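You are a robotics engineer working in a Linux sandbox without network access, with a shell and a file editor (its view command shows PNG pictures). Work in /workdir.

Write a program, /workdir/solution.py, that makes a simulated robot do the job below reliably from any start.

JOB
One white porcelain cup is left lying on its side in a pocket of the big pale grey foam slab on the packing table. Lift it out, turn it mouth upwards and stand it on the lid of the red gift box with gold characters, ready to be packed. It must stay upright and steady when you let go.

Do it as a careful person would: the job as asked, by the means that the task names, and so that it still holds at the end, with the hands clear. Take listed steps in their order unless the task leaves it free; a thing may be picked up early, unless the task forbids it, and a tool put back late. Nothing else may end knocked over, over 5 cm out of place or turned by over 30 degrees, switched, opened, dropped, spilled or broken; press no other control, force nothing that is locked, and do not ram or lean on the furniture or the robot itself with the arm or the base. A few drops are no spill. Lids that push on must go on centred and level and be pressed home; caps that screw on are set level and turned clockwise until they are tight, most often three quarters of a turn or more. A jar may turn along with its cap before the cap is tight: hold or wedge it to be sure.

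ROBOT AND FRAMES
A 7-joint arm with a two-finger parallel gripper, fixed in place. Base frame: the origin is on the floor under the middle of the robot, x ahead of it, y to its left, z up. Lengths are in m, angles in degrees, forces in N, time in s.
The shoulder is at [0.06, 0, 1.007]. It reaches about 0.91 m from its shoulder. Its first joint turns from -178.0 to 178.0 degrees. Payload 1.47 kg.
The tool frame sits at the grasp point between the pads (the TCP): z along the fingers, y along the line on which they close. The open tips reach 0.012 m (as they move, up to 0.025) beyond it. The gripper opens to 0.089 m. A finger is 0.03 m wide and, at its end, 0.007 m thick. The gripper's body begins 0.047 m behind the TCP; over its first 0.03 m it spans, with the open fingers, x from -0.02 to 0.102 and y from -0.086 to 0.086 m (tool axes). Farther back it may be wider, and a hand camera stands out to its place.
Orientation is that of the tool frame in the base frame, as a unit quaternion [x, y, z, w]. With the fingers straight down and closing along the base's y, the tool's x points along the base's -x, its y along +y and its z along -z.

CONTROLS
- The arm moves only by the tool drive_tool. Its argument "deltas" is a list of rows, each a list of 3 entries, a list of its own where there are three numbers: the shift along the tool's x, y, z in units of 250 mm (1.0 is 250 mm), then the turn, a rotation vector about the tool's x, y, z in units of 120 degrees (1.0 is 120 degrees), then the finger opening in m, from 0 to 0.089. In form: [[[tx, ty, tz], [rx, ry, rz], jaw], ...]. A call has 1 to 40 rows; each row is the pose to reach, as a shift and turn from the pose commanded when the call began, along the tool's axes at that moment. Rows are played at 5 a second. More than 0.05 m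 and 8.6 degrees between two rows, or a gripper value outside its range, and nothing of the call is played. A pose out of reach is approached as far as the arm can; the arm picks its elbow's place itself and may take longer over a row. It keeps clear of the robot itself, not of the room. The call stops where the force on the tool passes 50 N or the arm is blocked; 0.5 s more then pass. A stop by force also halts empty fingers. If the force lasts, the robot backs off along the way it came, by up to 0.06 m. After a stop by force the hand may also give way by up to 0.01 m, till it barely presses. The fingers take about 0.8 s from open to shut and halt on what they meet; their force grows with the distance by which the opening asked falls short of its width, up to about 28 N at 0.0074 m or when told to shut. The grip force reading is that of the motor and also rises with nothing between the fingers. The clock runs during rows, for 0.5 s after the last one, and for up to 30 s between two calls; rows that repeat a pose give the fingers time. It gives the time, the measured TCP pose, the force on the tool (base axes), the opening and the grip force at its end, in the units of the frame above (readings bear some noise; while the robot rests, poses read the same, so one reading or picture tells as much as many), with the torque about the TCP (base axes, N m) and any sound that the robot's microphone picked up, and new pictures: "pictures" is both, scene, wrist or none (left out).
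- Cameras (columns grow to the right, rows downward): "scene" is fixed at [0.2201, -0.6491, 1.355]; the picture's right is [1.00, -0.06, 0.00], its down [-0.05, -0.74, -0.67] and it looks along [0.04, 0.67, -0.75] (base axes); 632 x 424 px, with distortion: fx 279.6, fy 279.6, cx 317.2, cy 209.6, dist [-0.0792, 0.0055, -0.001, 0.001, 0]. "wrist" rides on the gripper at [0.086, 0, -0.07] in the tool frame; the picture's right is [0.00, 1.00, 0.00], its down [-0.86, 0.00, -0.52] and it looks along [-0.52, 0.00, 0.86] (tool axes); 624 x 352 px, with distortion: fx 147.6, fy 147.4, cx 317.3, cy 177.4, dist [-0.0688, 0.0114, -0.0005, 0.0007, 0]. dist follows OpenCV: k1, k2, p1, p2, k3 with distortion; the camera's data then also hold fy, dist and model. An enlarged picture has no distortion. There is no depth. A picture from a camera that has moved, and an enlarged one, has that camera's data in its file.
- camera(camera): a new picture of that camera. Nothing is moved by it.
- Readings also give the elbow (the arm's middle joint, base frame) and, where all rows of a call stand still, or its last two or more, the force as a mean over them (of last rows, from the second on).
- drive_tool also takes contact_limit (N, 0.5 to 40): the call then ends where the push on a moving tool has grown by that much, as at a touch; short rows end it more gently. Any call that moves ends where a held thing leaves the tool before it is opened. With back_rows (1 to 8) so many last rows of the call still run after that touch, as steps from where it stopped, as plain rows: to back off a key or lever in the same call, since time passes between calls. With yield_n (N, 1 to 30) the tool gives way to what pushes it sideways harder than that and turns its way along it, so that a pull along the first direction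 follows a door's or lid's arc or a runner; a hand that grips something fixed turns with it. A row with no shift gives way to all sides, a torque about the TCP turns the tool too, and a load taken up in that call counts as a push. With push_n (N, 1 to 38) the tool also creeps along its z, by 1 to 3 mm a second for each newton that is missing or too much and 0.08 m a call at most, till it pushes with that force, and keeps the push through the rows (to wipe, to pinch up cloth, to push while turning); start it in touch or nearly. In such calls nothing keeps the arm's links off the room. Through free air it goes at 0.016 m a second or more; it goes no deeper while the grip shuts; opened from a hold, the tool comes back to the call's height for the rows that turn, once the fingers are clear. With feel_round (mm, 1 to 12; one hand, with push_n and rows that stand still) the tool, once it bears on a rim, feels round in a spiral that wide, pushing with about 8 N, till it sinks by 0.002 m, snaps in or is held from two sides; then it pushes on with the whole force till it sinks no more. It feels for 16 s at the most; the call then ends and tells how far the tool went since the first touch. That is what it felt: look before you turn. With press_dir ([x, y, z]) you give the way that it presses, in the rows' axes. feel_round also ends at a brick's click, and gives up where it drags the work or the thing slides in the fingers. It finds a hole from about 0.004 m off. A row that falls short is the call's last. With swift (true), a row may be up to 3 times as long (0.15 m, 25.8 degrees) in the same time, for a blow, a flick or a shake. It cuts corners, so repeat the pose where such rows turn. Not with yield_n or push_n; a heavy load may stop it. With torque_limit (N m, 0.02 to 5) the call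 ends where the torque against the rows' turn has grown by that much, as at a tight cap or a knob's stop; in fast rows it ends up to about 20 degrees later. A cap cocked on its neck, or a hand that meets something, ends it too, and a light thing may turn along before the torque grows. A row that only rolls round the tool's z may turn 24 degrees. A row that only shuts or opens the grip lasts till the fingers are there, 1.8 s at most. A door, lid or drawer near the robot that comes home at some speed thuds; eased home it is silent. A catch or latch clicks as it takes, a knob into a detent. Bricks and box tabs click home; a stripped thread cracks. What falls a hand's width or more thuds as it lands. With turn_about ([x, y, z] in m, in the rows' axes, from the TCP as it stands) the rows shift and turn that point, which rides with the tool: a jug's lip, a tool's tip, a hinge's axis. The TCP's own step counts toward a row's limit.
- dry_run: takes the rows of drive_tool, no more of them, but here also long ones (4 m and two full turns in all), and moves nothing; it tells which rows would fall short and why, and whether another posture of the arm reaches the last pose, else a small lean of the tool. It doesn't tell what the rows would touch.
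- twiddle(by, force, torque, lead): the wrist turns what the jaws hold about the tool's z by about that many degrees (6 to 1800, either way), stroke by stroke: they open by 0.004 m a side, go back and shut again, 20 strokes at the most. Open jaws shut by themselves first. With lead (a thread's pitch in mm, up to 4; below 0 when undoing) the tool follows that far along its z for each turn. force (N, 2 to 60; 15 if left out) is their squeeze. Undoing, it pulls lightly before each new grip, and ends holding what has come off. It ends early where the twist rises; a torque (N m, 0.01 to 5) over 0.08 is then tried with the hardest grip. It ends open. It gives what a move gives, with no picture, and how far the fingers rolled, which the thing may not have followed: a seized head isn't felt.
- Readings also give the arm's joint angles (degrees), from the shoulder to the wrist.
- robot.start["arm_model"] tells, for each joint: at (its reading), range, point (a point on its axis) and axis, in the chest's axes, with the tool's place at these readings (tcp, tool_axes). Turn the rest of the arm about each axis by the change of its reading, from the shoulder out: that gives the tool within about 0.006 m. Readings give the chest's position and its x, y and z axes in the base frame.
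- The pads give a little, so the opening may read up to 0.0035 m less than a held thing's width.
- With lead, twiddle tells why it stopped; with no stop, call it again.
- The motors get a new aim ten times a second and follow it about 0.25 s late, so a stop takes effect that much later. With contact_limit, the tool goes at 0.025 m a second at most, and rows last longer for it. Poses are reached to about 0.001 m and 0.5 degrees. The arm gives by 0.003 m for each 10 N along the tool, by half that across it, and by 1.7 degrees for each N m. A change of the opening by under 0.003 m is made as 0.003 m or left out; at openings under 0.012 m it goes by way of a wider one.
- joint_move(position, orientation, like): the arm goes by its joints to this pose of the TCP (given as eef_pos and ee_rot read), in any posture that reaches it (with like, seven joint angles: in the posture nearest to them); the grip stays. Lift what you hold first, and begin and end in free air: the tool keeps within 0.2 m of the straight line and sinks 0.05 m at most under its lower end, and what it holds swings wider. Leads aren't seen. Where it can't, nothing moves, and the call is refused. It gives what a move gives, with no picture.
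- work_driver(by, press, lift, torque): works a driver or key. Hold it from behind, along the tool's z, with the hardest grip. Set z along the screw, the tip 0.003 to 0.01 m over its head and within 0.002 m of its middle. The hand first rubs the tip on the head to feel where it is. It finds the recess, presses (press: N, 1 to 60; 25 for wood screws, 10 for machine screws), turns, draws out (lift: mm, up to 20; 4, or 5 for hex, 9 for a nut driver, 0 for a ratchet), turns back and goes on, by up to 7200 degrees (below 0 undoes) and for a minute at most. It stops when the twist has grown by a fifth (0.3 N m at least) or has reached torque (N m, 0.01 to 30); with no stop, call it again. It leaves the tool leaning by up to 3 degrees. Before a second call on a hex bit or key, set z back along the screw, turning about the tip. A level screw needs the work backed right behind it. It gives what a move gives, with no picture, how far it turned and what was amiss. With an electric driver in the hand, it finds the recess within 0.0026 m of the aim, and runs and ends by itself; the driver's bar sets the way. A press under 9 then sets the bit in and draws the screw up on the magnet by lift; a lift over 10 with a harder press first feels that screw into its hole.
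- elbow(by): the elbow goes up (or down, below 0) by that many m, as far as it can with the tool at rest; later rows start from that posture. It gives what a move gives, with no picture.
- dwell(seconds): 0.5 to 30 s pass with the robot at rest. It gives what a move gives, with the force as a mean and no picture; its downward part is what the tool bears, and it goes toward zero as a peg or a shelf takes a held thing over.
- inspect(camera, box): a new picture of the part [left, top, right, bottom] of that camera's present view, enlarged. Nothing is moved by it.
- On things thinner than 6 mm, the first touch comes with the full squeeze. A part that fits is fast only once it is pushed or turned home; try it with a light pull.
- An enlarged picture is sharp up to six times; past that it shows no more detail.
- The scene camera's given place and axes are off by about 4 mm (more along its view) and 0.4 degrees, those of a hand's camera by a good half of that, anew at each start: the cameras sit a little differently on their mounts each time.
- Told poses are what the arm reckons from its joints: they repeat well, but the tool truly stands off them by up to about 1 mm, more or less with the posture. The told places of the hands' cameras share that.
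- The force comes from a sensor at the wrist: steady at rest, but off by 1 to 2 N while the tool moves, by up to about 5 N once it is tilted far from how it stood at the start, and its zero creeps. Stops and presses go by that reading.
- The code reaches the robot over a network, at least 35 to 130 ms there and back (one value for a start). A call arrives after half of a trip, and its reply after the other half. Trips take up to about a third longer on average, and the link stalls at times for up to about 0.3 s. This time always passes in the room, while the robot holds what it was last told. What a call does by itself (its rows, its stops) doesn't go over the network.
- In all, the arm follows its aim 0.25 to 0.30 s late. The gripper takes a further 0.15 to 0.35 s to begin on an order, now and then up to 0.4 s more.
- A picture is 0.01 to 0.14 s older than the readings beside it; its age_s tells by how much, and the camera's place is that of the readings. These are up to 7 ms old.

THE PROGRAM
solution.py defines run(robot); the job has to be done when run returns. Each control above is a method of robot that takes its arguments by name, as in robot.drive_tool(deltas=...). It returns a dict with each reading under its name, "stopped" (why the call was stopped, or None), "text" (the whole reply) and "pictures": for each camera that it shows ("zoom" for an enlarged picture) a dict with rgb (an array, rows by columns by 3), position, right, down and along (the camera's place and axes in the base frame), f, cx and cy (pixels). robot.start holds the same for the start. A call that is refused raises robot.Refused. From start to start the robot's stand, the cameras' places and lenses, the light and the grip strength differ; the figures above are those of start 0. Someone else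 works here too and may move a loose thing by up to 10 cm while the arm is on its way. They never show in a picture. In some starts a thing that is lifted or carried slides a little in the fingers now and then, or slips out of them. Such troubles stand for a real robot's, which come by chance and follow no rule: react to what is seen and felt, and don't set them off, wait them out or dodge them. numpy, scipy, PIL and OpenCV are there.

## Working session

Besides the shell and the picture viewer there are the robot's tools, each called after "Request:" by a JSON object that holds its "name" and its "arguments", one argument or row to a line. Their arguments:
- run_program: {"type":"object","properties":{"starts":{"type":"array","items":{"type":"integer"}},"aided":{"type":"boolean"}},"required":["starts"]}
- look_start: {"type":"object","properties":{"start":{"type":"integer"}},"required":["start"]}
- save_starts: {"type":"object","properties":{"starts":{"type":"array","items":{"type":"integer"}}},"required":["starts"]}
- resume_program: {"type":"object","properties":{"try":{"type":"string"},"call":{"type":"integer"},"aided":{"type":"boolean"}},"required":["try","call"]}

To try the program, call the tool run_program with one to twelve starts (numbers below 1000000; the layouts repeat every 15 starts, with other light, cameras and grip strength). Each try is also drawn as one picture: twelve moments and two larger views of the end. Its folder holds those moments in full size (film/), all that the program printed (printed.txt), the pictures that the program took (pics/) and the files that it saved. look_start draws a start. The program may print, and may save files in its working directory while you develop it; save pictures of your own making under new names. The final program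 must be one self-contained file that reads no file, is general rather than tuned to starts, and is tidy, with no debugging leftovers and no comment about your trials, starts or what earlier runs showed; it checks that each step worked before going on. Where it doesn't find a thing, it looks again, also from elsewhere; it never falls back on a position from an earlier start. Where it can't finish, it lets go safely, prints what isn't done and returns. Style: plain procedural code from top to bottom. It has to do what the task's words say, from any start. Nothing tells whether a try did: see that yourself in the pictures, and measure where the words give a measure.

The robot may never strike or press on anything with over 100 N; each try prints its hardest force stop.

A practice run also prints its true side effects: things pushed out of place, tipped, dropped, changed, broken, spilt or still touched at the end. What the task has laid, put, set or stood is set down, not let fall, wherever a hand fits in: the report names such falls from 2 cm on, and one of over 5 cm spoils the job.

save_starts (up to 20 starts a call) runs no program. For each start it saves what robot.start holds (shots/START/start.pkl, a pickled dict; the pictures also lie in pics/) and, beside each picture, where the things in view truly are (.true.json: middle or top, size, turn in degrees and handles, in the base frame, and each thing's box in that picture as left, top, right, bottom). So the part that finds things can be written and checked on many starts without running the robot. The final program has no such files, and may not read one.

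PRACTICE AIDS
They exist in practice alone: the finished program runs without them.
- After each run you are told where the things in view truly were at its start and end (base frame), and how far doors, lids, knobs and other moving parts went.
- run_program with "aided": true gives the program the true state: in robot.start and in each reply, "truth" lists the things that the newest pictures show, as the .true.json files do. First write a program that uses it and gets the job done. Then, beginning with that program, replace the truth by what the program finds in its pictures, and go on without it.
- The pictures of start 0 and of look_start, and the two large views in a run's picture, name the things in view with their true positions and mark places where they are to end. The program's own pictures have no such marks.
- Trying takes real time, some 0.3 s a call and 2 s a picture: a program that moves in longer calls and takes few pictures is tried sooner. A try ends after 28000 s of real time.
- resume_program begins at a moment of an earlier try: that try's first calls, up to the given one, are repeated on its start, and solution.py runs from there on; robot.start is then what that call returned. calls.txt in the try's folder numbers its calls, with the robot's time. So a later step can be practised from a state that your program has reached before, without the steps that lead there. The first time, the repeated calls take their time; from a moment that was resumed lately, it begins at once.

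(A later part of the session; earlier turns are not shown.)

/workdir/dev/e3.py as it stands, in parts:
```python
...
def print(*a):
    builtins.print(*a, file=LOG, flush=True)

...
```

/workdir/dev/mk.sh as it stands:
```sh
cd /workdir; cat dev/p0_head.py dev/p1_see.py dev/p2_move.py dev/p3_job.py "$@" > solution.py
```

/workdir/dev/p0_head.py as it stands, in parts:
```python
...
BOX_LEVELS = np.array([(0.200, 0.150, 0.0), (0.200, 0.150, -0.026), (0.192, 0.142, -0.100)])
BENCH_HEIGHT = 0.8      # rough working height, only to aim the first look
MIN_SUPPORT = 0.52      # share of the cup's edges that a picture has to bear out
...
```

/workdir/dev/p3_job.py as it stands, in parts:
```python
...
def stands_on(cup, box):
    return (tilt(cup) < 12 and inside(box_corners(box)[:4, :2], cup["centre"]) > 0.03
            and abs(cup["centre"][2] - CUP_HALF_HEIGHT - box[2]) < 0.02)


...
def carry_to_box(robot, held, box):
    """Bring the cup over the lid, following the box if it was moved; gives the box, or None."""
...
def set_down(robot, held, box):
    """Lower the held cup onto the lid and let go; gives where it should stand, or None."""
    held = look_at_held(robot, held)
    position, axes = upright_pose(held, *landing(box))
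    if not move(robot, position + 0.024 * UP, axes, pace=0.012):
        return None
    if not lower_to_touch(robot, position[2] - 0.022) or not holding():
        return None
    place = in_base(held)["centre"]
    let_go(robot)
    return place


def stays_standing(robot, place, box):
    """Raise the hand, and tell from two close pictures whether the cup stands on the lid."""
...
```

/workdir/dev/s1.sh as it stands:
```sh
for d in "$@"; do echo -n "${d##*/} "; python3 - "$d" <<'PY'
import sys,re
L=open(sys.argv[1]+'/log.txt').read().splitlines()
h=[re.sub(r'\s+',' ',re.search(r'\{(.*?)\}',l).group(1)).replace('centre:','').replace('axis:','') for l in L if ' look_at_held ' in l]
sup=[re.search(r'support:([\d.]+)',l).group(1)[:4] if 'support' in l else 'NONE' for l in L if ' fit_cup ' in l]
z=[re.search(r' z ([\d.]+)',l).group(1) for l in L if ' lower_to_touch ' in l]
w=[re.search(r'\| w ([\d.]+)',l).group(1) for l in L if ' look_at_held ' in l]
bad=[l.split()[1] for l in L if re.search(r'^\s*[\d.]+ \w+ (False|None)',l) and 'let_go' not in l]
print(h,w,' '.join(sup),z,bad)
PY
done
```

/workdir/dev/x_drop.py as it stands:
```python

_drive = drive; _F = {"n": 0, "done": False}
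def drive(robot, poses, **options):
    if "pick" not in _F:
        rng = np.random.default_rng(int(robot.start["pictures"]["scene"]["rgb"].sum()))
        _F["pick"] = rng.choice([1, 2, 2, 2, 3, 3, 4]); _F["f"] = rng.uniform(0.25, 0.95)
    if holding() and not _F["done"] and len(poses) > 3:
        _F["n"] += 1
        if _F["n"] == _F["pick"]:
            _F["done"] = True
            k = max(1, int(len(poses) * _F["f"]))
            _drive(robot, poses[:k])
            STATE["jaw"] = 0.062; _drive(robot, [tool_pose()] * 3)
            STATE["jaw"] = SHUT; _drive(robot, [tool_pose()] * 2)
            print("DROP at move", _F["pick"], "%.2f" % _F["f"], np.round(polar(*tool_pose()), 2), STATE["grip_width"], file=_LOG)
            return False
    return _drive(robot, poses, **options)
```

```bash
cd /workdir && sh dev/s1.sh runs/021_* | sed -e 's/\[.\[.*\].\] \[.0.05/ /' | cut -c1-230; grep -E "FAULT|JOINTS" runs/021_*/log.txt | cut -c10-; grep -E "fit_box|in_place" runs/021_*/log.txt | cut -c10-100
```

```text
021_start0  4', '0.054'] 0.89 0.95 0.81 0.79 0.85 ['0.821', '0.8801'] ['box_in_place']
021_start1  4', '0.054'] 0.91 0.94 0.84 0.77 0.90 ['0.8226', '0.8819'] []
021_start2  4', '0.054'] 0.91 0.91 0.85 0.72 0.88 ['0.8217', '0.88'] ['box_in_place']
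021_start3  4', '0.054'] 0.91 0.93 0.87 0.69 0.90 0.80 ['0.8234', '0.8855'] []
021_start4  39', '0.0539'] 0.91 0.95 0.88 0.76 0.87 ['0.8225', '0.886'] []
021_start5  41', '0.0536'] 0.91 0.97 0.84 0.82 0.92 ['0.8232', '0.8716'] ['box_in_place']
021_start6  41', '0.0541', '0.0541', '0.0541'] 0.86 0.95 0.86 0.75 0.85 0.95 0.84 0.65 0.92 ['0.8233', '0.887', '0.8276', '0.8227', '0.8895'] ['set_down', 'put_back', 'move']
021_start7  39', '0.0539'] 0.91 0.95 0.86 0.75 0.89 ['0.8229', '0.8853'] ['box_in_place']
021_start8  41', '0.0541'] 0.89 0.91 0.85 0.82 0.92 ['0.8231', '0.8823'] ['box_in_place']
start0/log.txt:FAULT b3
start0/log.txt:JOINTS [-79  53  10 106 -31 -62   5] [ 0.12 -0.26  1.14]
start1/log.txt:JOINTS [-80  48   7 118 -32 -70   4] [ 0.11 -0.25  1.17]
start2/log.txt:FAULT b1
start2/log.txt:JOINTS [-97  52  20 113 -43 -62   1] [ 0.04 -0.26  1.15]
start3/log.txt:JOINTS [-62  51 -14 105 -31 -66  22] [ 0.17 -0.24  1.15]
start3/log.txt:FAULT stand
start4/log.txt:FAULT b2
start4/log.txt:JOINTS [-66  49 -11 109 -32 -68  20] [ 0.15 -0.24  1.16]
start5/log.txt:FAULT b4
start5/log.txt:JOINTS [-94  50  16 114 -41 -63   4] [ 0.06 -0.26  1.16]
start6/log.txt:JOINTS [-73  51   1 106 -32 -64  13] [ 0.14 -0.25  1.15]
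start6/log.txt:FAULT notouch
start6/log.txt:JOINTS [-64  50 -11 107 -30 -64  20] [ 0.16 -0.23  1.16]
start7/log.txt:FAULT boxin
start7/log.txt:JOINTS [-93  50  22 119 -33 -66  -6] [ 0.07 -0.26  1.16]
start8/log.txt:FAULT b5
start8/log.txt:JOINTS [-88  50   9 112 -39 -67   6] [ 0.08 -0.26  1.15]
start0/log.txt:  6.4 fit_box [ 0.411 -0.628  0.851 46.474] | w 0.0888 z 1.0787 Fz 0.3 cpu 0
start0/log.txt: 57.5 box_in_place False | w 0.054 z 0.9236 Fz 0.7 cpu 0.0  ([0.441, -0.61, 
start0/log.txt: 70.5 fit_box [ 0.411 -0.626  0.844 45.043] | w 0.054 z 1.1291 Fz -0.4 cpu 0
start0/log.txt: 82.9 box_in_place True | w 0.054 z 0.9149 Fz 0.3 cpu 0.0  ([0.415, -0.628, 
start1/log.txt:  6.8 fit_box [ 0.373 -0.594  0.853 45.17 ] | w 0.0888 z 1.0778 Fz 0.3 cpu 0
start1/log.txt: 68.2 fit_box [ 0.377 -0.589  0.838 44.953] | w 0.054 z 1.1312 Fz 0.1 cpu 0.
start2/log.txt:  6.5 fit_box [ 0.343 -0.622  0.849 46.033] | w 0.0889 z 1.0773 Fz 0.1 cpu 0
start2/log.txt: 56.4 box_in_place False | w 0.054 z 0.9233 Fz 0.5 cpu 0.0  ([0.306, -0.533,
start2/log.txt: 69.8 fit_box [ 0.335 -0.619  0.839 45.524] | w 0.054 z 1.1269 Fz -0.1 cpu 0
start2/log.txt: 83.4 box_in_place True | w 0.054 z 0.9113 Fz 0.4 cpu 0.0  ([0.337, -0.622, 
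start3/log.txt:  5.7 fit_box [ 0.409 -0.623  0.847 46.021] | w 0.0888 z 1.0768 Fz 0.0 cpu 0
start3/log.txt: 56.4 box_in_place True | w 0.054 z 0.9218 Fz -0.7 cpu 0.0  ([0.411, -0.628,
start3/log.txt: 90.8 fit_box [ 0.409 -0.623  0.846 45.917] | w 0.0888 z 1.0763 Fz -0.2 cpu 
start4/log.txt:  6.3 fit_box [ 0.373 -0.594  0.843 45.708] | w 0.0887 z 1.0785 Fz 0.2 cpu 0
start4/log.txt: 54.6 box_in_place True | w 0.0539 z 0.9191 Fz 0.1 cpu 0.0  ([0.387, -0.62, 
start5/log.txt:  5.3 fit_box [ 0.34  -0.621  0.845 45.36 ] | w 0.0887 z 1.0773 Fz 0.1 cpu 0
start5/log.txt: 52.8 box_in_place False | w 0.0541 z 0.9227 Fz -0.1 cpu 0.0  ([0.32, -0.593
start5/log.txt: 66.4 fit_box [ 0.34  -0.623  0.839 44.675] | w 0.0541 z 1.1248 Fz -0.1 cpu 
start5/log.txt: 78.8 box_in_place True | w 0.0536 z 0.9151 Fz -0.2 cpu 0.0  ([0.335, -0.619
start6/log.txt:  6.4 fit_box [ 0.415 -0.626  0.841 46.232] | w 0.0887 z 1.077 Fz 0.1 cpu 0.
start6/log.txt: 54.0 box_in_place True | w 0.0541 z 0.9148 Fz -0.5 cpu 0.0  ([0.41, -0.625,
start6/log.txt:112.8 fit_box [ 0.414 -0.625  0.841 45.229] | w 0.0887 z 1.078 Fz 0.3 cpu 0.
start6/log.txt:162.6 box_in_place True | w 0.0541 z 0.9177 Fz -0.4 cpu 0.0  ([0.41, -0.625,
start7/log.txt:  5.5 fit_box [ 0.374 -0.589  0.851 45.149] | w 0.0887 z 1.078 Fz 0.4 cpu 0.
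start7/log.txt: 55.1 box_in_place False | w 0.0539 z 0.9225 Fz 1.7 cpu 0.0  ([0.317, -0.521
start7/log.txt: 68.6 fit_box [ 0.374 -0.586  0.841 44.969] | w 0.0539 z 1.1274 Fz 0.4 cpu 0
start7/log.txt: 82.2 box_in_place True | w 0.0539 z 0.9125 Fz 1.9 cpu 0.0  ([0.378, -0.589,
start8/log.txt:  6.5 fit_box [ 0.34  -0.626  0.843 45.964] | w 0.0888 z 1.0777 Fz 0.1 cpu 0
start8/log.txt: 57.7 box_in_place False | w 0.0541 z 0.9159 Fz -0.3 cpu 0.0  ([0.363, -0.66
start8/log.txt: 71.3 fit_box [ 0.338 -0.622  0.836 44.837] | w 0.0541 z 1.1206 Fz 0.0 cpu 0
start8/log.txt: 84.0 box_in_place True | w 0.0541 z 0.9091 Fz -0.1 cpu 0.0  ([0.339, -0.622
```

```bash
cd /workdir && sed -i 's/CUP_HALF_HEIGHT - box\[2\]) < 0.02)/CUP_HALF_HEIGHT - box[2]) < 0.03)/; s/position + 0.024 \* UP/position + 0.027 * UP/' dev/p3_job.py && grep -n "0.03)\|0.027" dev/p3_job.py && sh dev/mk.sh dev/p9_log.py dev/x_drop.py
```

```text
16:            and abs(cup["centre"][2] - CUP_HALF_HEIGHT - box[2]) < 0.03)
137:    if not move(robot, position + 0.027 * UP, axes, pace=0.012):
```

Request:
{"name": "run_program", "arguments": {
  "starts": [9,10,11,12,13,14],
  "aided": true
}}

```text
start 9: the program ran to its end; ended at 123 s after 70 calls; force stops 0; side effects: none; picture: runs/022_start9/film.png
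truly, at the start (base frame, m): porcelain cup middle [0.65, -0.259, 0.803], turned 115.0 degrees; small gift box lid middle [0.34, -0.622, 0.837], turned -135.0 degrees; foam insert middle [0.585, -0.309, 0.778], turned -45.0 degrees
truly, at the end (base frame, m): porcelain cup middle [0.34, -0.624, 0.867], turned 91.0 degrees; small gift box lid middle [0.34, -0.622, 0.837], turned -135.0 degrees; small gift box middle [0.34, -0.622, 0.798], turned -135.0 degrees; tasting bowl middle [0.424, -0.764, 0.773], turned -135.0 degrees; pressed tea button middle [0.513, -0.661, 0.761], turned -135.0 degrees; tea dish middle [0.523, -0.65, 0.759], turned -135.0 degrees; pressed tea button middle [0.534, -0.64, 0.761], turned -135.0 degrees; tea cup middle [0.495, -0.919, 0.767], turned -135.0 degrees; worn gift box lid middle [0.666, -0.81, 0.82], turned -133.0 degrees; worn gift box middle [0.666, -0.81, 0.789], turned -133.0 degrees
truly, parts that move: tea scale tare button slides from 0 (shut) to 2 (open) mm: -0 at the start, -0 to -0 on the way, -0 at the end; dial turns from 0 (shut) to 355 (open) degrees: 0 at the start, 0 to 0 on the way, 0 at the end; turntable key slides from 0 (shut) to 2 (open) mm: -0 at the start, -0 to -0 on the way, -0 at the end
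Done: the cup stands mouth up on the lid.

start 10: the program ran to its end; ended at 142 s after 73 calls; force stops 0; side effects: none; picture: runs/022_start10/film.png
truly, at the start (base frame, m): porcelain cup middle [0.65, -0.259, 0.803], turned 115.0 degrees; small gift box lid middle [0.339, -0.622, 0.837], turned -135.0 degrees; foam insert middle [0.585, -0.309, 0.778], turned -45.0 degrees
truly, at the end (base frame, m): porcelain cup middle [0.343, -0.623, 0.867], turned 112.0 degrees; small gift box lid middle [0.339, -0.622, 0.837], turned -135.0 degrees; small gift box middle [0.339, -0.622, 0.798], turned -135.0 degrees; tasting bowl middle [0.424, -0.764, 0.773], turned -135.0 degrees; pressed tea button middle [0.513, -0.661, 0.761], turned -135.0 degrees; tea dish middle [0.523, -0.651, 0.759], turned -135.0 degrees; pressed tea button middle [0.534, -0.64, 0.761], turned -135.0 degrees; tea cup middle [0.495, -0.919, 0.767], turned -135.0 degrees; worn gift box lid middle [0.665, -0.81, 0.82], turned -133.0 degrees; foam insert middle [0.584, -0.31, 0.778], turned -45.0 degrees
truly, parts that move: tea scale tare button slides from 0 (shut) to 2 (open) mm: -0 at the start, -0 to -0 on the way, -0 at the end; dial turns from 0 (shut) to 355 (open) degrees: 0 at the start, 0 to 0 on the way, 0 at the end; turntable key slides from 0 (shut) to 2 (open) mm: -0 at the start, -0 to -0 on the way, -0 at the end
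Done: the cup stands mouth up on the lid.

start 11: the program ran to its end; ended at 138 s after 91 calls; force stops 0; side effects: none; picture: runs/022_start11/film.png
truly, at the start (base frame, m): porcelain cup middle [0.65, -0.259, 0.803], turned 115.0 degrees; small gift box lid middle [0.34, -0.622, 0.837], turned -135.0 degrees
truly, at the end (base frame, m): porcelain cup middle [0.344, -0.624, 0.867], turned -2.0 degrees; small gift box lid middle [0.34, -0.622, 0.837], turned -135.0 degrees; small gift box middle [0.34, -0.622, 0.798], turned -135.0 degrees; pressed tea button middle [0.513, -0.661, 0.761], turned -135.0 degrees; tasting bowl middle [0.424, -0.764, 0.773], turned -135.0 degrees; tea dish middle [0.523, -0.65, 0.759], turned -135.0 degrees; pressed tea button middle [0.534, -0.64, 0.761], turned -135.0 degrees
truly, parts that move: tea scale tare button slides from 0 (shut) to 2 (open) mm: -0 at the start, -0 to -0 on the way, -0 at the end; turntable key slides from 0 (shut) to 2 (open) mm: -0 at the start, -0 to -0 on the way, -0 at the end; dial turns from 0 (shut) to 355 (open) degrees: 0 at the start, 0 to 0 on the way, 0 at the end
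Done: the cup stands mouth up on the lid.

start 12: the program ran to its end; ended at 116 s after 71 calls; force stops 0; side effects: none; picture: runs/022_start12/film.png
truly, at the start (base frame, m): porcelain cup middle [0.65, -0.259, 0.803], turned 115.0 degrees; small gift box lid middle [0.339, -0.622, 0.837], turned -135.0 degrees; foam insert middle [0.585, -0.309, 0.778], turned -45.0 degrees; small gift box middle [0.339, -0.622, 0.798], turned -135.0 degrees
truly, at the end (base frame, m): porcelain cup middle [0.341, -0.622, 0.867], turned 2.0 degrees; small gift box lid middle [0.339, -0.622, 0.837], turned -135.0 degrees; tasting bowl middle [0.424, -0.764, 0.773], turned -135.0 degrees; pressed tea button middle [0.513, -0.661, 0.761], turned -135.0 degrees; tea dish middle [0.523, -0.651, 0.759], turned -135.0 degrees; pressed tea button middle [0.534, -0.64, 0.761], turned -135.0 degrees; tea cup middle [0.495, -0.919, 0.767], turned -135.0 degrees; worn gift box lid middle [0.665, -0.81, 0.82], turned -133.0 degrees; foam insert middle [0.584, -0.309, 0.778], turned -45.0 degrees
truly, parts that move: tea scale tare button slides from 0 (shut) to 2 (open) mm: -0 at the start, -0 to -0 on the way, -0 at the end; dial turns from 0 (shut) to 355 (open) degrees: 0 at the start, 0 to 0 on the way, 0 at the end; turntable key slides from 0 (shut) to 2 (open) mm: -0 at the start, -0 to -0 on the way, -0 at the end
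Done: the cup stands mouth up on the lid.

start 13: the program ran to its end; ended at 121 s after 70 calls; force stops 0; side effects: none; picture: runs/022_start13/film.png
truly, at the start (base frame, m): porcelain cup middle [0.65, -0.259, 0.803], turned 115.0 degrees; small gift box lid middle [0.34, -0.622, 0.837], turned -135.0 degrees; foam insert middle [0.585, -0.309, 0.778], turned -45.0 degrees; small gift box middle [0.34, -0.622, 0.798], turned -135.0 degrees
truly, at the end (base frame, m): porcelain cup middle [0.337, -0.624, 0.867], turned -29.0 degrees; small gift box lid middle [0.34, -0.622, 0.837], turned -135.0 degrees; tasting bowl middle [0.424, -0.764, 0.773], turned -135.0 degrees; pressed tea button middle [0.513, -0.661, 0.761], turned -135.0 degrees; tea dish middle [0.523, -0.65, 0.759], turned -135.0 degrees; pressed tea button middle [0.534, -0.64, 0.761], turned -135.0 degrees; tea cup middle [0.495, -0.919, 0.767], turned -135.0 degrees; worn gift box lid middle [0.666, -0.81, 0.82], turned -133.0 degrees; worn gift box middle [0.666, -0.81, 0.789], turned -133.0 degrees; dial middle [0.0, -0.849, 0.798], turned to 0.0 degrees (shut 0.0, open 355.0); foam insert middle [0.584, -0.309, 0.778], turned -45.0 degrees
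truly, parts that move: tea scale tare button slides from 0 (shut) to 2 (open) mm: -0 at the start, -0 to -0 on the way, -0 at the end; dial turns from 0 (shut) to 355 (open) degrees: 0 at the start, 0 to 0 on the way, 0 at the end; turntable key slides from 0 (shut) to 2 (open) mm: -0 at the start, -0 to -0 on the way, -0 at the end
Done: the cup stands mouth up on the lid.

start 14: the program ran to its end; ended at 117 s after 71 calls; force stops 0; side effects: none; picture: runs/022_start14/film.png
truly, at the start (base frame, m): porcelain cup middle [0.65, -0.259, 0.803], turned 115.0 degrees; small gift box lid middle [0.339, -0.622, 0.837], turned -135.0 degrees; small gift box middle [0.339, -0.622, 0.798], turned -135.0 degrees; foam insert middle [0.585, -0.309, 0.778], turned -45.0 degrees
truly, at the end (base frame, m): porcelain cup middle [0.337, -0.623, 0.867], turned 30.0 degrees; small gift box lid middle [0.339, -0.622, 0.837], turned -135.0 degrees; tasting bowl middle [0.424, -0.764, 0.773], turned -135.0 degrees; pressed tea button middle [0.513, -0.661, 0.761], turned -135.0 degrees; tea dish middle [0.523, -0.651, 0.759], turned -135.0 degrees; pressed tea button middle [0.534, -0.64, 0.761], turned -135.0 degrees; tea cup middle [0.495, -0.919, 0.767], turned -135.0 degrees; worn gift box lid middle [0.665, -0.81, 0.82], turned -133.0 degrees
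truly, parts that move: tea scale tare button slides from 0 (shut) to 2 (open) mm: -0 at the start, -0 to -0 on the way, -0 at the end; dial turns from 0 (shut) to 355 (open) degrees: 0 at the start, 0 to 0 on the way, 0 at the end; turntable key slides from 0 (shut) to 2 (open) mm: -0 at the start, -0 to -0 on the way, -0 at the end
Done: the cup stands mouth up on the lid.
```

```bash
cd /workdir && grep -h DROP runs/022_*/log.txt; sh dev/mk.sh && python3 -m pyflakes solution.py; python3 - <<'E'
import re,ast
s=open('/workdir/solution.py').read()
t=ast.parse(s)
names=[n.name for n in t.body if isinstance(n,ast.FunctionDef)]+re.findall(r'^([A-Z_, ]+) =',s,re.M)
for n in names:
    for m in n.split(','):
        m=m.strip()
        if len(re.findall(r'\b'+m+r'\b',s))<2: print('unused',m)
print(len(s.splitlines()), max(map(len,s.splitlines())))
E
grep -n '"support"\|open(\|print(\|truth' solution.py; sed -n '/^# -* the job/,$p' solution.py; sed -n '/^def travel/,/^def set_jaw/p' solution.py
```

```text
DROP at move 3 0.84 [  0.66 -22.46   0.93   0.12  80.79   1.  ] 0.0351
DROP at move 2 0.34 [  0.66 -22.46   0.88  51.2    5.23   0.08] 0.0348
DROP at move 2 0.38 [ 6.600e-01 -2.258e+01  8.800e-01  4.745e+01  6.340e+00  1.000e-02] 0.0347
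DROP at move 3 0.48 [  0.67 -22.59   0.93  -0.05  48.56   0.6 ] 0.0348
DROP at move 2 0.44 [ 6.600e-01 -2.236e+01  8.900e-01  3.920e+01  8.810e+00 -3.000e-02] 0.0348
DROP at move 2 0.62 [ 6.600e-01 -2.255e+01  9.100e-01  1.989e+01  1.576e+01  2.000e-02] 0.0348
unused run
818 117
384:    return {"centre": place, "axis": direction, "support": support.mean()}
818:    print("Done: the cup stands mouth up on the lid." if problem is None else f"Not done: {problem}.")
# ---------------------------------------------------------------- the job

def tilt(cup):
    return np.degrees(np.arccos(np.clip(cup["axis"][2], -1, 1)))


def lowest(centre, axis):
    """Height of the cup's lowest point."""
    return centre[2] + np.min(CUP_PROFILE @ [axis[2], -np.hypot(axis[0], axis[1])])


def stands_on(cup, box):
    return (tilt(cup) < 12 and inside(box_corners(box)[:4, :2], cup["centre"]) > 0.03
            and abs(cup["centre"][2] - CUP_HALF_HEIGHT - box[2]) < 0.03)


def in_tool(cup):
    position, axes = tool_pose()
    return {"centre": axes.T @ (cup["centre"] - position), "axis": axes.T @ cup["axis"]}


def in_base(held):
    position, axes = tool_pose()
    return {"centre": position + axes @ held["centre"], "axis": axes @ held["axis"]}


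def look_at_cup(robot, cup, floor=0.0):
    """The cup as one more close picture shows it near where it is expected, or None."""
    return fit_cup([close_up(robot, cup["centre"], 0.05)], cup["centre"], cup["axis"], floor)


def look_at_held(robot, held):
    """How the cup sits in the fingers now; as before if the picture doesn't tell."""
    cup = look_at_cup(robot, in_base(held))
    return held if cup is None else in_tool(cup)


def pick_up(robot, cup, slab, box):
    """Pinch the cup across its rim from above and lift it clear; gives its pose in the tool or None."""
    grip = cup["centre"] + 0.014 * cup["axis"]
    if tilt(cup) < 8:
        axes = hand(bearing(grip), 15)      # a hand that hangs straight down reaches less far
    else:
        towards_mouth = wrap(np.degrees(np.arctan2(cup["axis"][1], cup["axis"][0])) - bearing(grip))
        axes = hand(bearing(grip) + np.clip(towards_mouth, -168, 168), 0)
    floor = hidden_below(slab, grip)
    tips = max(grip[2] - 0.014, floor)

    above = np.append(grip[:2], max(tips, grip[2]) + TIP_REACH + 0.032)
    here, _ = tool_pose()
    if floor == 0 and here[2] > above[2]:
        move(robot, np.append(grip[:2], max(above[2], box[2] + 0.06)), axes)
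    if not move(robot, above, axes):
        return None
    seen = look_at_cup(robot, cup, floor)
    if seen is None or np.linalg.norm(seen["centre"] - cup["centre"]) > 0.014:
        return None
    grip[:2] += (seen["centre"] - cup["centre"])[:2] / 2

    STATE["jaw"] = NARROW
    if not move(robot, np.append(grip[:2], tips + TIP_REACH + 0.01), axes, pace=0.01):
        return None
    lower_to_touch(robot, tips + TIP_REACH - (0.012 if tips == floor else 0.0))
    set_jaw(robot, SHUT, rows=3)
    if not holding():
        return None

    held = in_tool(cup)
    held["centre"][1] = 0.0
    rise = max(0.02, (floor or box[2]) + 0.008 - lowest(cup["centre"], cup["axis"]))
    move(robot, tool_pose()[0] + rise * UP, axes, pace=0.01)
    return look_at_held(robot, held) if holding() else None


def upright_pose(held, foot, heading):
    """The tool pose that holds the cup mouth up with its foot at this point."""
    pitch = np.degrees(np.arctan2(held["axis"][0], -held["axis"][2]))
    roll = -np.degrees(np.arcsin(held["axis"][1]))
    axes = hand(heading, np.clip(pitch, -15, 92), np.clip(roll, -8, 8))
    centre = foot - lowest(np.zeros(3), axes @ held["axis"]) * UP
    return centre - axes @ held["centre"], axes


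def landing(box):
    """Where the foot goes and the hand's heading: the hand's thick part has to overhang the lid."""
    across = (box[3] - bearing(box)) % 180 - 90
    heading = bearing(box) + np.clip(across, -22, 22)
    slant = np.radians(across + bearing(box) - heading)
    edge = 0.5 / np.max(np.abs([np.sin(slant), np.cos(slant)]) / BOX_LEVELS[0, :2])
    return box[:3] - (edge - BOX_LEVELS[0, 1] / 2) * level(heading), heading


def bring_over(robot, held, box):
    """Turn the cup mouth up and bring it over the lid; tells if it is there."""
    heading = bearing(tool_pose()[0])
    on_its_side = held["axis"][0] > 0.5
    radius = CARRY_RADIUS if on_its_side else CARRY_RADIUS - 0.06
    foot, final_heading = landing(box)
    poses = [upright_pose(held, around(radius, heading, box[2] + 0.055), heading),
             upright_pose(held, foot + 0.04 * UP, final_heading)]
    if on_its_side:
        # Turning into the arm's plane before swinging up keeps the wrist from flipping over.
        poses.insert(0, (around(radius - 0.02, heading, box[2] + 0.08), hand(heading, 22)))
    return all(move(robot, *pose, pace=0.025) and holding() for pose in poses)


def carry_to_box(robot, held, box):
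    """Bring the cup over the lid, following the box if it was moved; gives the box, or None."""
    confirmed = False
    for _ in range(3):
        if not bring_over(robot, held, box):
            return None
        if confirmed or box_in_place(picture(robot), box):
            return box
        before, box = box, find_box(robot, survey(robot, box[:3])[1])
        if box is None:
            return None
        confirmed = np.linalg.norm(box[:2] - before[:2]) < 0.015
    return None


def let_go(robot):
    """Open gently and draw the fingers back and up, away from the cup."""
    set_jaw(robot, min(OPEN, max(STATE["grip_width"], 0.054) + 0.005))
    set_jaw(robot, 0.078)
    position, axes = tool_pose()
    move(robot, position - 0.03 * axes[:, 2] * [1, 1, 0] + 0.045 * UP, pace=0.015)
    STATE["jaw"] = OPEN


def set_down(robot, held, box):
    """Lower the held cup onto the lid and let go; gives where it should stand, or None."""
    held = look_at_held(robot, held)
    position, axes = upright_pose(held, *landing(box))
    if not move(robot, position + 0.027 * UP, axes, pace=0.012):
        return None
    if not lower_to_touch(robot, position[2] - 0.022) or not holding():
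        return None
    place = in_base(held)["centre"]
    let_go(robot)
    return place


def stays_standing(robot, place, box):
    """Raise the hand, and tell from two close pictures whether the cup stands on the lid."""
    pics = [close_up(robot, place, 0.05)]
    move(robot, tool_pose()[0] + 0.07 * UP, pace=0.025)
    pics.append(close_up(robot, place, 0.05))
    cup = fit_cup(pics, place, UP)
    return cup is not None and stands_on(cup, box)


def put_back(robot, lifted, box):
    """Lower the held cup to where it was taken from, and let go."""
    here, _ = tool_pose()
    move(robot, np.append(here[:2], max(here[2], box[2] + 0.09)), pace=0.02)
    heading, pitch = bearing(lifted[0]), polar(*tool_pose())[4]
    move(robot, around(CARRY_RADIUS - 0.04, heading, box[2] + 0.09), hand(heading, pitch), pace=0.025)
    move(robot, *lifted, pace=0.02)
    if holding():
        lower_to_touch(robot, tool_pose()[0][2] - 0.16)
    let_go(robot)


def pack_cup(robot):
    """Do the job, starting afresh after each mishap; gives what is amiss, or None."""
    pics = [robot.start["pictures"]["scene"], robot.start["pictures"]["wrist"]]
    last_seen, place = [], None
    for attempt in range(ATTEMPTS + 1):
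        slab = find_slab(robot, pics)
        if slab is None:
            return "the foam slab was not found"
        pics = slab["wide"]
        box = find_box(robot, pics + [picture(robot, "scene")])
        if box is None:
            return "the red gift box was not found"
        cup = find_cup(robot, slab, box, last_seen + [box[:3]])
        if cup is None:
            return "the cup was not found"
        if place is not None and stands_on(cup, box):
            travel(robot, *eye_pose(box[:3], -0.04, 0.0, box[2] + 0.3))
            return None
        if tilt(cup) > 115:
            return "the cup lies mouth down, and one grip cannot turn it up"
        if attempt == ATTEMPTS:
            break

        held = pick_up(robot, cup, slab, box)
        lifted = tool_pose()
        below = None if held is None else carry_to_box(robot, held, box)
        place = None if below is None else set_down(robot, held, below)
        if place is not None and stays_standing(robot, place, below):
            return None
        last_seen = [tool_pose()[0]]
        STATE.update(robot.dwell(seconds=0.5))
        if holding():
            put_back(robot, lifted, box)
        elif STATE["jaw"] != OPEN:
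            let_go(robot)
    return "the cup could not be stood on the lid"


def run(robot):
    STATE.update(robot.start, jaw=OPEN)
    problem = pack_cup(robot)
    print("Done: the cup stands mouth up on the lid." if problem is None else f"Not done: {problem}.")
def travel(robot, position, axes):
    """Take the hand to a high pose and the arm to a plain, elbow-up posture."""
    radius, heading, height, _, pitch, _ = polar(*tool_pose())
    if height < position[2] - 0.1 or pitch > 40:
        move(robot, tool_pose()[0] + 0.035 * UP, pace=0.02)
        # The wrist may flip over unless the hand is in the arm's plane when it swings up or down.
        for dip in (max(pitch, LOOK_PITCH), LOOK_PITCH):
            move(robot, around(min(radius, 0.62), heading, position[2] - 0.08), hand(heading, dip), pace=0.03)
    try:
        STATE.update(robot.joint_move(position=position.tolist(),
                                      orientation=Rotation.from_matrix(axes).as_quat().tolist(),
                                      like=[float(bearing(position)), 10, 0, 80, 0, 70, 0]))
    except robot.Refused:
        return move(robot, position, axes)
    return arrived(position, axes)
def set_jaw(robot, opening, rows=2):
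python3.13: No module named pyflakes
```

```bash
cd /workdir && sed -i 's/, "support": support.mean()}/}/' dev/p1_see.py && sed -i 's/# rough working height, only to aim the first look/# rough working height, from which the true heights are measured/' dev/p0_head.py && python3 - <<'E'
p='dev/p3_job.py'; s=open(p).read()
s=s.replace('''        below = None if held is None else carry_to_box(robot, held, box)
        place = None if below is None else set_down(robot, held, below)
        if place is not None and stays_standing(robot, place, below):''','''        target = None if held is None else carry_to_box(robot, held, box)
        place = None if target is None else set_down(robot, held, target)
        if place is not None and stays_standing(robot, place, target):''')
open(p,'w').write(s)
E
sh dev/mk.sh && python3 -c "import solution" && rm -rf __pycache__ && md5sum solution.py
```

```text
0cd320e5120925d175f3b937080fa488  solution.py
```

Request:
{"name": "run_program", "arguments": {
  "starts": [42,43,44,45,46,47,48,49,50,51,52,53]
}}

```text
start 42: the program ran to its end; ended at 73 s after 39 calls; force stops 0; side effects: none; picture: runs/023_start42/film.png
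truly, at the start (base frame, m): porcelain cup middle [0.65, -0.259, 0.803], turned 115.0 degrees; small gift box lid middle [0.34, -0.622, 0.837], turned -135.0 degrees; foam insert middle [0.585, -0.309, 0.778], turned -45.0 degrees
truly, at the end (base frame, m): porcelain cup middle [0.342, -0.622, 0.867], turned -30.0 degrees; small gift box lid middle [0.34, -0.622, 0.837], turned -135.0 degrees; tasting bowl middle [0.424, -0.764, 0.773], turned -135.0 degrees; pressed tea button middle [0.513, -0.661, 0.761], turned -135.0 degrees; tea dish middle [0.523, -0.65, 0.759], turned -135.0 degrees; pressed tea button middle [0.534, -0.64, 0.761], turned -135.0 degrees; foam insert middle [0.584, -0.309, 0.778], turned -45.0 degrees; tea cup middle [0.495, -0.919, 0.767], turned -135.0 degrees
truly, parts that move: tea scale tare button slides from 0 (shut) to 2 (open) mm: -0 at the start, -0 to -0 on the way, -0 at the end; dial turns from 0 (shut) to 355 (open) degrees: 0 at the start, 0 to 0 on the way, 0 at the end; turntable key slides from 0 (shut) to 2 (open) mm: -0 at the start, -0 to -0 on the way, -0 at the end
Done: the cup stands mouth up on the lid.

start 43: the program ran to its end; ended at 78 s after 41 calls; force stops 0; side effects: none; picture: runs/023_start43/film.png
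truly, at the start (base frame, m): porcelain cup middle [0.65, -0.259, 0.803], turned 115.0 degrees; small gift box lid middle [0.339, -0.622, 0.837], turned -135.0 degrees; small gift box middle [0.339, -0.622, 0.798], turned -135.0 degrees
truly, at the end (base frame, m): porcelain cup middle [0.335, -0.632, 0.867], turned -30.0 degrees; small gift box lid middle [0.339, -0.622, 0.837], turned -135.0 degrees; tasting bowl middle [0.424, -0.764, 0.773], turned -135.0 degrees; pressed tea button middle [0.513, -0.661, 0.761], turned -135.0 degrees; tea dish middle [0.523, -0.651, 0.759], turned -135.0 degrees; pressed tea button middle [0.534, -0.64, 0.761], turned -135.0 degrees; tea cup middle [0.495, -0.919, 0.767], turned -135.0 degrees; dial middle [0.0, -0.849, 0.798], turned to 0.0 degrees (shut 0.0, open 355.0)
truly, parts that move: tea scale tare button slides from 0 (shut) to 2 (open) mm: -0 at the start, -0 to -0 on the way, -0 at the end; dial turns from 0 (shut) to 355 (open) degrees: 0 at the start, 0 to 0 on the way, 0 at the end; turntable key slides from 0 (shut) to 2 (open) mm: -0 at the start, -0 to -0 on the way, -0 at the end
Done: the cup stands mouth up on the lid.

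start 44: the program ran to its end; ended at 74 s after 40 calls; force stops 0; side effects: none; picture: runs/023_start44/film.png
truly, at the start (base frame, m): porcelain cup middle [0.65, -0.259, 0.803], turned 115.0 degrees; small gift box lid middle [0.34, -0.622, 0.837], turned -135.0 degrees
truly, at the end (base frame, m): porcelain cup middle [0.335, -0.635, 0.867], turned -30.0 degrees; small gift box lid middle [0.34, -0.622, 0.837], turned -135.0 degrees; small gift box middle [0.34, -0.622, 0.798], turned -135.0 degrees; tasting bowl middle [0.424, -0.764, 0.773], turned -135.0 degrees; pressed tea button middle [0.513, -0.661, 0.761], turned -135.0 degrees; tea dish middle [0.523, -0.65, 0.759], turned -135.0 degrees; pressed tea button middle [0.534, -0.64, 0.761], turned -135.0 degrees; dial middle [0.0, -0.849, 0.798], turned to 0.0 degrees (shut 0.0, open 355.0); tea cup middle [0.495, -0.919, 0.767], turned -135.0 degrees
truly, parts that move: tea scale tare button slides from 0 (shut) to 2 (open) mm: -0 at the start, -0 to -0 on the way, -0 at the end; dial turns from 0 (shut) to 355 (open) degrees: 0 at the start, 0 to 0 on the way, 0 at the end; turntable key slides from 0 (shut) to 2 (open) mm: -0 at the start, -0 to -0 on the way, -0 at the end
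Done: the cup stands mouth up on the lid.

start 45: the program ran to its end; ended at 76 s after 39 calls; force stops 0; side effects: none; picture: runs/023_start45/film.png
truly, at the start (base frame, m): porcelain cup middle [0.721, -0.259, 0.803], turned 115.0 degrees; small gift box lid middle [0.41, -0.622, 0.837], turned -135.0 degrees; small gift box middle [0.41, -0.622, 0.798], turned -135.0 degrees
truly, at the end (base frame, m): porcelain cup middle [0.417, -0.618, 0.867], turned -29.0 degrees; small gift box lid middle [0.41, -0.622, 0.837], turned -135.0 degrees; small gift box middle [0.41, -0.622, 0.798], turned -135.0 degrees; tasting bowl middle [0.495, -0.764, 0.773], turned -135.0 degrees; pressed tea button middle [0.583, -0.661, 0.761], turned -135.0 degrees; tea dish middle [0.594, -0.65, 0.759], turned -135.0 degrees; pressed tea button middle [0.605, -0.64, 0.761], turned -135.0 degrees; foam insert middle [0.655, -0.309, 0.778], turned -45.0 degrees
truly, parts that move: tea scale tare button slides from 0 (shut) to 2 (open) mm: -0 at the start, -0 to -0 on the way, -0 at the end; dial turns from 0 (shut) to 355 (open) degrees: 0 at the start, 0 to 0 on the way, 0 at the end; turntable key slides from 0 (shut) to 2 (open) mm: -0 at the start, -0 to -0 on the way, -0 at the end
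Done: the cup stands mouth up on the lid.

start 46: the program ran to its end; ended at 73 s after 38 calls; force stops 0; side effects: none; picture: runs/023_start46/film.png
truly, at the start (base frame, m): porcelain cup middle [0.685, -0.224, 0.803], turned 115.0 degrees; small gift box lid middle [0.375, -0.587, 0.837], turned -135.0 degrees
truly, at the end (base frame, m): porcelain cup middle [0.378, -0.583, 0.867], turned -30.0 degrees; small gift box lid middle [0.375, -0.587, 0.837], turned -135.0 degrees; small gift box middle [0.375, -0.587, 0.798], turned -135.0 degrees; tasting bowl middle [0.46, -0.728, 0.773], turned -135.0 degrees; pressed tea button middle [0.548, -0.626, 0.761], turned -135.0 degrees; tea dish middle [0.559, -0.615, 0.759], turned -135.0 degrees; pressed tea button middle [0.569, -0.604, 0.761], turned -135.0 degrees; foam insert middle [0.62, -0.274, 0.778], turned -45.0 degrees; tea cup middle [0.531, -0.884, 0.767], turned -135.0 degrees
truly, parts that move: tea scale tare button slides from 0 (shut) to 2 (open) mm: -0 at the start, -0 to -0 on the way, -0 at the end; dial turns from 0 (shut) to 355 (open) degrees: 0 at the start, 0 to 0 on the way, 0 at the end
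Done: the cup stands mouth up on the lid.

start 47: the program ran to its end; ended at 78 s after 39 calls; force stops 0; side effects: none; picture: runs/023_start47/film.png
truly, at the start (base frame, m): porcelain cup middle [0.65, -0.259, 0.803], turned 115.0 degrees; small gift box lid middle [0.34, -0.622, 0.837], turned -135.0 degrees; foam insert middle [0.585, -0.309, 0.778], turned -45.0 degrees
truly, at the end (base frame, m): porcelain cup middle [0.339, -0.627, 0.867], turned -30.0 degrees; small gift box lid middle [0.34, -0.622, 0.837], turned -135.0 degrees; small gift box middle [0.34, -0.622, 0.798], turned -135.0 degrees; tasting bowl middle [0.424, -0.764, 0.773], turned -135.0 degrees; pressed tea button middle [0.513, -0.661, 0.761], turned -135.0 degrees; tea dish middle [0.523, -0.65, 0.759], turned -135.0 degrees; pressed tea button middle [0.534, -0.64, 0.761], turned -135.0 degrees; tea cup middle [0.495, -0.919, 0.767], turned -135.0 degrees; dial middle [0.0, -0.849, 0.798], turned to 0.0 degrees (shut 0.0, open 355.0); foam insert middle [0.584, -0.309, 0.778], turned -45.0 degrees
truly, parts that move: tea scale tare button slides from 0 (shut) to 2 (open) mm: -0 at the start, -0 to -0 on the way, -0 at the end; dial turns from 0 (shut) to 355 (open) degrees: 0 at the start, 0 to 0 on the way, 0 at the end; turntable key slides from 0 (shut) to 2 (open) mm: -0 at the start, -0 to -0 on the way, -0 at the end
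Done: the cup stands mouth up on the lid.

start 48: the program ran to its end; ended at 72 s after 39 calls; force stops 0; side effects: none; picture: runs/023_start48/film.png
truly, at the start (base frame, m): porcelain cup middle [0.721, -0.259, 0.803], turned 115.0 degrees; small gift box lid middle [0.41, -0.622, 0.837], turned -135.0 degrees; foam insert middle [0.655, -0.309, 0.778], turned -45.0 degrees
truly, at the end (base frame, m): porcelain cup middle [0.404, -0.623, 0.867], turned -30.0 degrees; small gift box lid middle [0.41, -0.622, 0.837], turned -135.0 degrees; small gift box middle [0.41, -0.622, 0.798], turned -135.0 degrees; tasting bowl middle [0.495, -0.764, 0.773], turned -135.0 degrees; pressed tea button middle [0.583, -0.661, 0.761], turned -135.0 degrees; tea dish middle [0.594, -0.65, 0.759], turned -135.0 degrees; pressed tea button middle [0.605, -0.64, 0.761], turned -135.0 degrees; dial middle [0.071, -0.849, 0.798], turned to 0.0 degrees (shut 0.0, open 355.0); tea cup middle [0.566, -0.919, 0.767], turned -135.0 degrees
truly, parts that move: tea scale tare button slides from 0 (shut) to 2 (open) mm: -0 at the start, -0 to -0 on the way, -0 at the end; dial turns from 0 (shut) to 355 (open) degrees: 0 at the start, 0 to 0 on the way, 0 at the end; turntable key slides from 0 (shut) to 2 (open) mm: -0 at the start, -0 to -0 on the way, -0 at the end
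Done: the cup stands mouth up on the lid.

start 49: the program ran to its end; ended at 76 s after 39 calls; force stops 0; side effects: none; picture: runs/023_start49/film.png
truly, at the start (base frame, m): porcelain cup middle [0.685, -0.224, 0.803], turned 115.0 degrees; small gift box lid middle [0.375, -0.587, 0.837], turned -135.0 degrees; foam insert middle [0.62, -0.273, 0.778], turned -45.0 degrees; small gift box middle [0.375, -0.587, 0.798], turned -135.0 degrees
truly, at the end (base frame, m): porcelain cup middle [0.375, -0.59, 0.867], turned -29.0 degrees; small gift box lid middle [0.375, -0.587, 0.837], turned -135.0 degrees; small gift box middle [0.375, -0.587, 0.798], turned -135.0 degrees; tasting bowl middle [0.46, -0.728, 0.773], turned -135.0 degrees; pressed tea button middle [0.548, -0.626, 0.761], turned -135.0 degrees; tea dish middle [0.559, -0.615, 0.759], turned -135.0 degrees; pressed tea button middle [0.569, -0.605, 0.761], turned -135.0 degrees; dial middle [0.035, -0.813, 0.798], turned to 0.0 degrees (shut 0.0, open 355.0); tea cup middle [0.53, -0.884, 0.767], turned -135.0 degrees
truly, parts that move: tea scale tare button slides from 0 (shut) to 2 (open) mm: -0 at the start, -0 to -0 on the way, -0 at the end; dial turns from 0 (shut) to 355 (open) degrees: 0 at the start, 0 to 0 on the way, 0 at the end; turntable key slides from 0 (shut) to 2 (open) mm: -0 at the start, -0 to -0 on the way, -0 at the end
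Done: the cup stands mouth up on the lid.

start 50: the program ran to its end; ended at 76 s after 40 calls; force stops 0; side effects: none; picture: runs/023_start50/film.png
truly, at the start (base frame, m): porcelain cup middle [0.65, -0.259, 0.803], turned 115.0 degrees; small gift box lid middle [0.339, -0.622, 0.837], turned -135.0 degrees
truly, at the end (base frame, m): porcelain cup middle [0.339, -0.623, 0.867], turned -31.0 degrees; small gift box lid middle [0.339, -0.622, 0.837], turned -135.0 degrees; small gift box middle [0.339, -0.622, 0.798], turned -135.0 degrees; tasting bowl middle [0.424, -0.764, 0.773], turned -135.0 degrees; pressed tea button middle [0.513, -0.661, 0.761], turned -135.0 degrees; tea dish middle [0.523, -0.651, 0.759], turned -135.0 degrees; pressed tea button middle [0.534, -0.64, 0.761], turned -135.0 degrees; dial middle [0.0, -0.849, 0.798], turned to 0.0 degrees (shut 0.0, open 355.0); foam insert middle [0.584, -0.309, 0.778], turned -45.0 degrees
truly, parts that move: tea scale tare button slides from 0 (shut) to 2 (open) mm: -0 at the start, -0 to -0 on the way, -0 at the end; dial turns from 0 (shut) to 355 (open) degrees: 0 at the start, 0 to 0 on the way, 0 at the end; turntable key slides from 0 (shut) to 2 (open) mm: -0 at the start, -0 to -0 on the way, -0 at the end
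Done: the cup stands mouth up on the lid.

start 51: the program ran to its end; ended at 77 s after 38 calls; force stops 0; side effects: none; picture: runs/023_start51/film.png
truly, at the start (base frame, m): porcelain cup middle [0.721, -0.259, 0.803], turned 115.0 degrees; small gift box lid middle [0.41, -0.622, 0.837], turned -135.0 degrees; foam insert middle [0.655, -0.309, 0.778], turned -45.0 degrees
truly, at the end (base frame, m): porcelain cup middle [0.415, -0.622, 0.867], turned -29.0 degrees; small gift box lid middle [0.41, -0.622, 0.837], turned -135.0 degrees; small gift box middle [0.41, -0.622, 0.798], turned -135.0 degrees; tasting bowl middle [0.495, -0.764, 0.773], turned -135.0 degrees; pressed tea button middle [0.583, -0.661, 0.761], turned -135.0 degrees; tea dish middle [0.594, -0.65, 0.759], turned -135.0 degrees; pressed tea button middle [0.605, -0.64, 0.761], turned -135.0 degrees; tea cup middle [0.566, -0.919, 0.767], turned -135.0 degrees; foam insert middle [0.655, -0.309, 0.778], turned -45.0 degrees; worn gift box lid middle [0.736, -0.81, 0.82], turned -133.0 degrees; dial middle [0.071, -0.849, 0.798], turned to 0.0 degrees (shut 0.0, open 355.0)
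truly, parts that move: tea scale tare button slides from 0 (shut) to 2 (open) mm: -0 at the start, -0 to -0 on the way, -0 at the end; dial turns from 0 (shut) to 355 (open) degrees: 0 at the start, 0 to 0 on the way, 0 at the end; turntable key slides from 0 (shut) to 2 (open) mm: -0 at the start, -0 to -0 on the way, -0 at the end
Done: the cup stands mouth up on the lid.

start 52: the program ran to its end; ended at 76 s after 39 calls; force stops 0; side effects: none; picture: runs/023_start52/film.png
truly, at the start (base frame, m): porcelain cup middle [0.685, -0.224, 0.803], turned 115.0 degrees; small gift box lid middle [0.375, -0.587, 0.837], turned -135.0 degrees; foam insert middle [0.62, -0.273, 0.778], turned -45.0 degrees
truly, at the end (base frame, m): porcelain cup middle [0.371, -0.589, 0.867], turned -30.0 degrees; small gift box lid middle [0.375, -0.587, 0.837], turned -135.0 degrees; small gift box middle [0.375, -0.587, 0.798], turned -135.0 degrees; tasting bowl middle [0.46, -0.728, 0.773], turned -135.0 degrees; pressed tea button middle [0.548, -0.626, 0.761], turned -135.0 degrees; tea dish middle [0.559, -0.615, 0.759], turned -135.0 degrees; pressed tea button middle [0.569, -0.604, 0.761], turned -135.0 degrees; dial middle [0.036, -0.813, 0.798], turned to 0.0 degrees (shut 0.0, open 355.0)
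truly, parts that move: tea scale tare button slides from 0 (shut) to 2 (open) mm: -0 at the start, -0 to -0 on the way, -0 at the end; dial turns from 0 (shut) to 355 (open) degrees: 0 at the start, 0 to 0 on the way, 0 at the end; turntable key slides from 0 (shut) to 2 (open) mm: -0 at the start, -0 to -0 on the way, -0 at the end
Done: the cup stands mouth up on the lid.

start 53: the program ran to its end; ended at 76 s after 39 calls; force stops 0; side effects: none; picture: runs/023_start53/film.png
truly, at the start (base frame, m): porcelain cup middle [0.65, -0.259, 0.803], turned 115.0 degrees; small gift box lid middle [0.34, -0.622, 0.837], turned -135.0 degrees; small gift box middle [0.34, -0.622, 0.798], turned -135.0 degrees; foam insert middle [0.585, -0.309, 0.778], turned -45.0 degrees
truly, at the end (base frame, m): porcelain cup middle [0.337, -0.622, 0.867], turned -29.0 degrees; small gift box lid middle [0.34, -0.622, 0.837], turned -135.0 degrees; tasting bowl middle [0.424, -0.764, 0.773], turned -135.0 degrees; pressed tea button middle [0.513, -0.661, 0.761], turned -135.0 degrees; tea dish middle [0.523, -0.65, 0.759], turned -135.0 degrees; pressed tea button middle [0.534, -0.64, 0.761], turned -135.0 degrees; dial middle [0.0, -0.849, 0.798], turned to 0.0 degrees (shut 0.0, open 355.0)
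truly, parts that move: tea scale tare button slides from 0 (shut) to 2 (open) mm: -0 at the start, -0 to -0 on the way, -0 at the end; dial turns from 0 (shut) to 355 (open) degrees: 0 at the start, 0 to 0 on the way, 0 at the end; turntable key slides from 0 (shut) to 2 (open) mm: -0 at the start, -0 to -0 on the way, -0 at the end
Done: the cup stands mouth up on the lid.
```

```bash
cd /workdir && cat > dev/mont.py <<'E'
import cv2,glob,sys,numpy as np
ims=[]
for d in sorted(glob.glob(sys.argv[1])):
    f=sorted(glob.glob(d+'/pics/*_zoom.png'))[-1]
    im=cv2.resize(cv2.imread(f),(260,220)); cv2.putText(im,d.split('start')[1],(5,20),0,.7,(255,255,255),2); ims.append(im)
while len(ims)%4: ims.append(np.zeros_like(ims[0]))
cv2.imwrite('dev/v.png',np.vstack([np.hstack(ims[i:i+4]) for i in range(0,len(ims),4)]))
E
python3 dev/mont.py 'runs/023_*'
```

```text
(no output)
```

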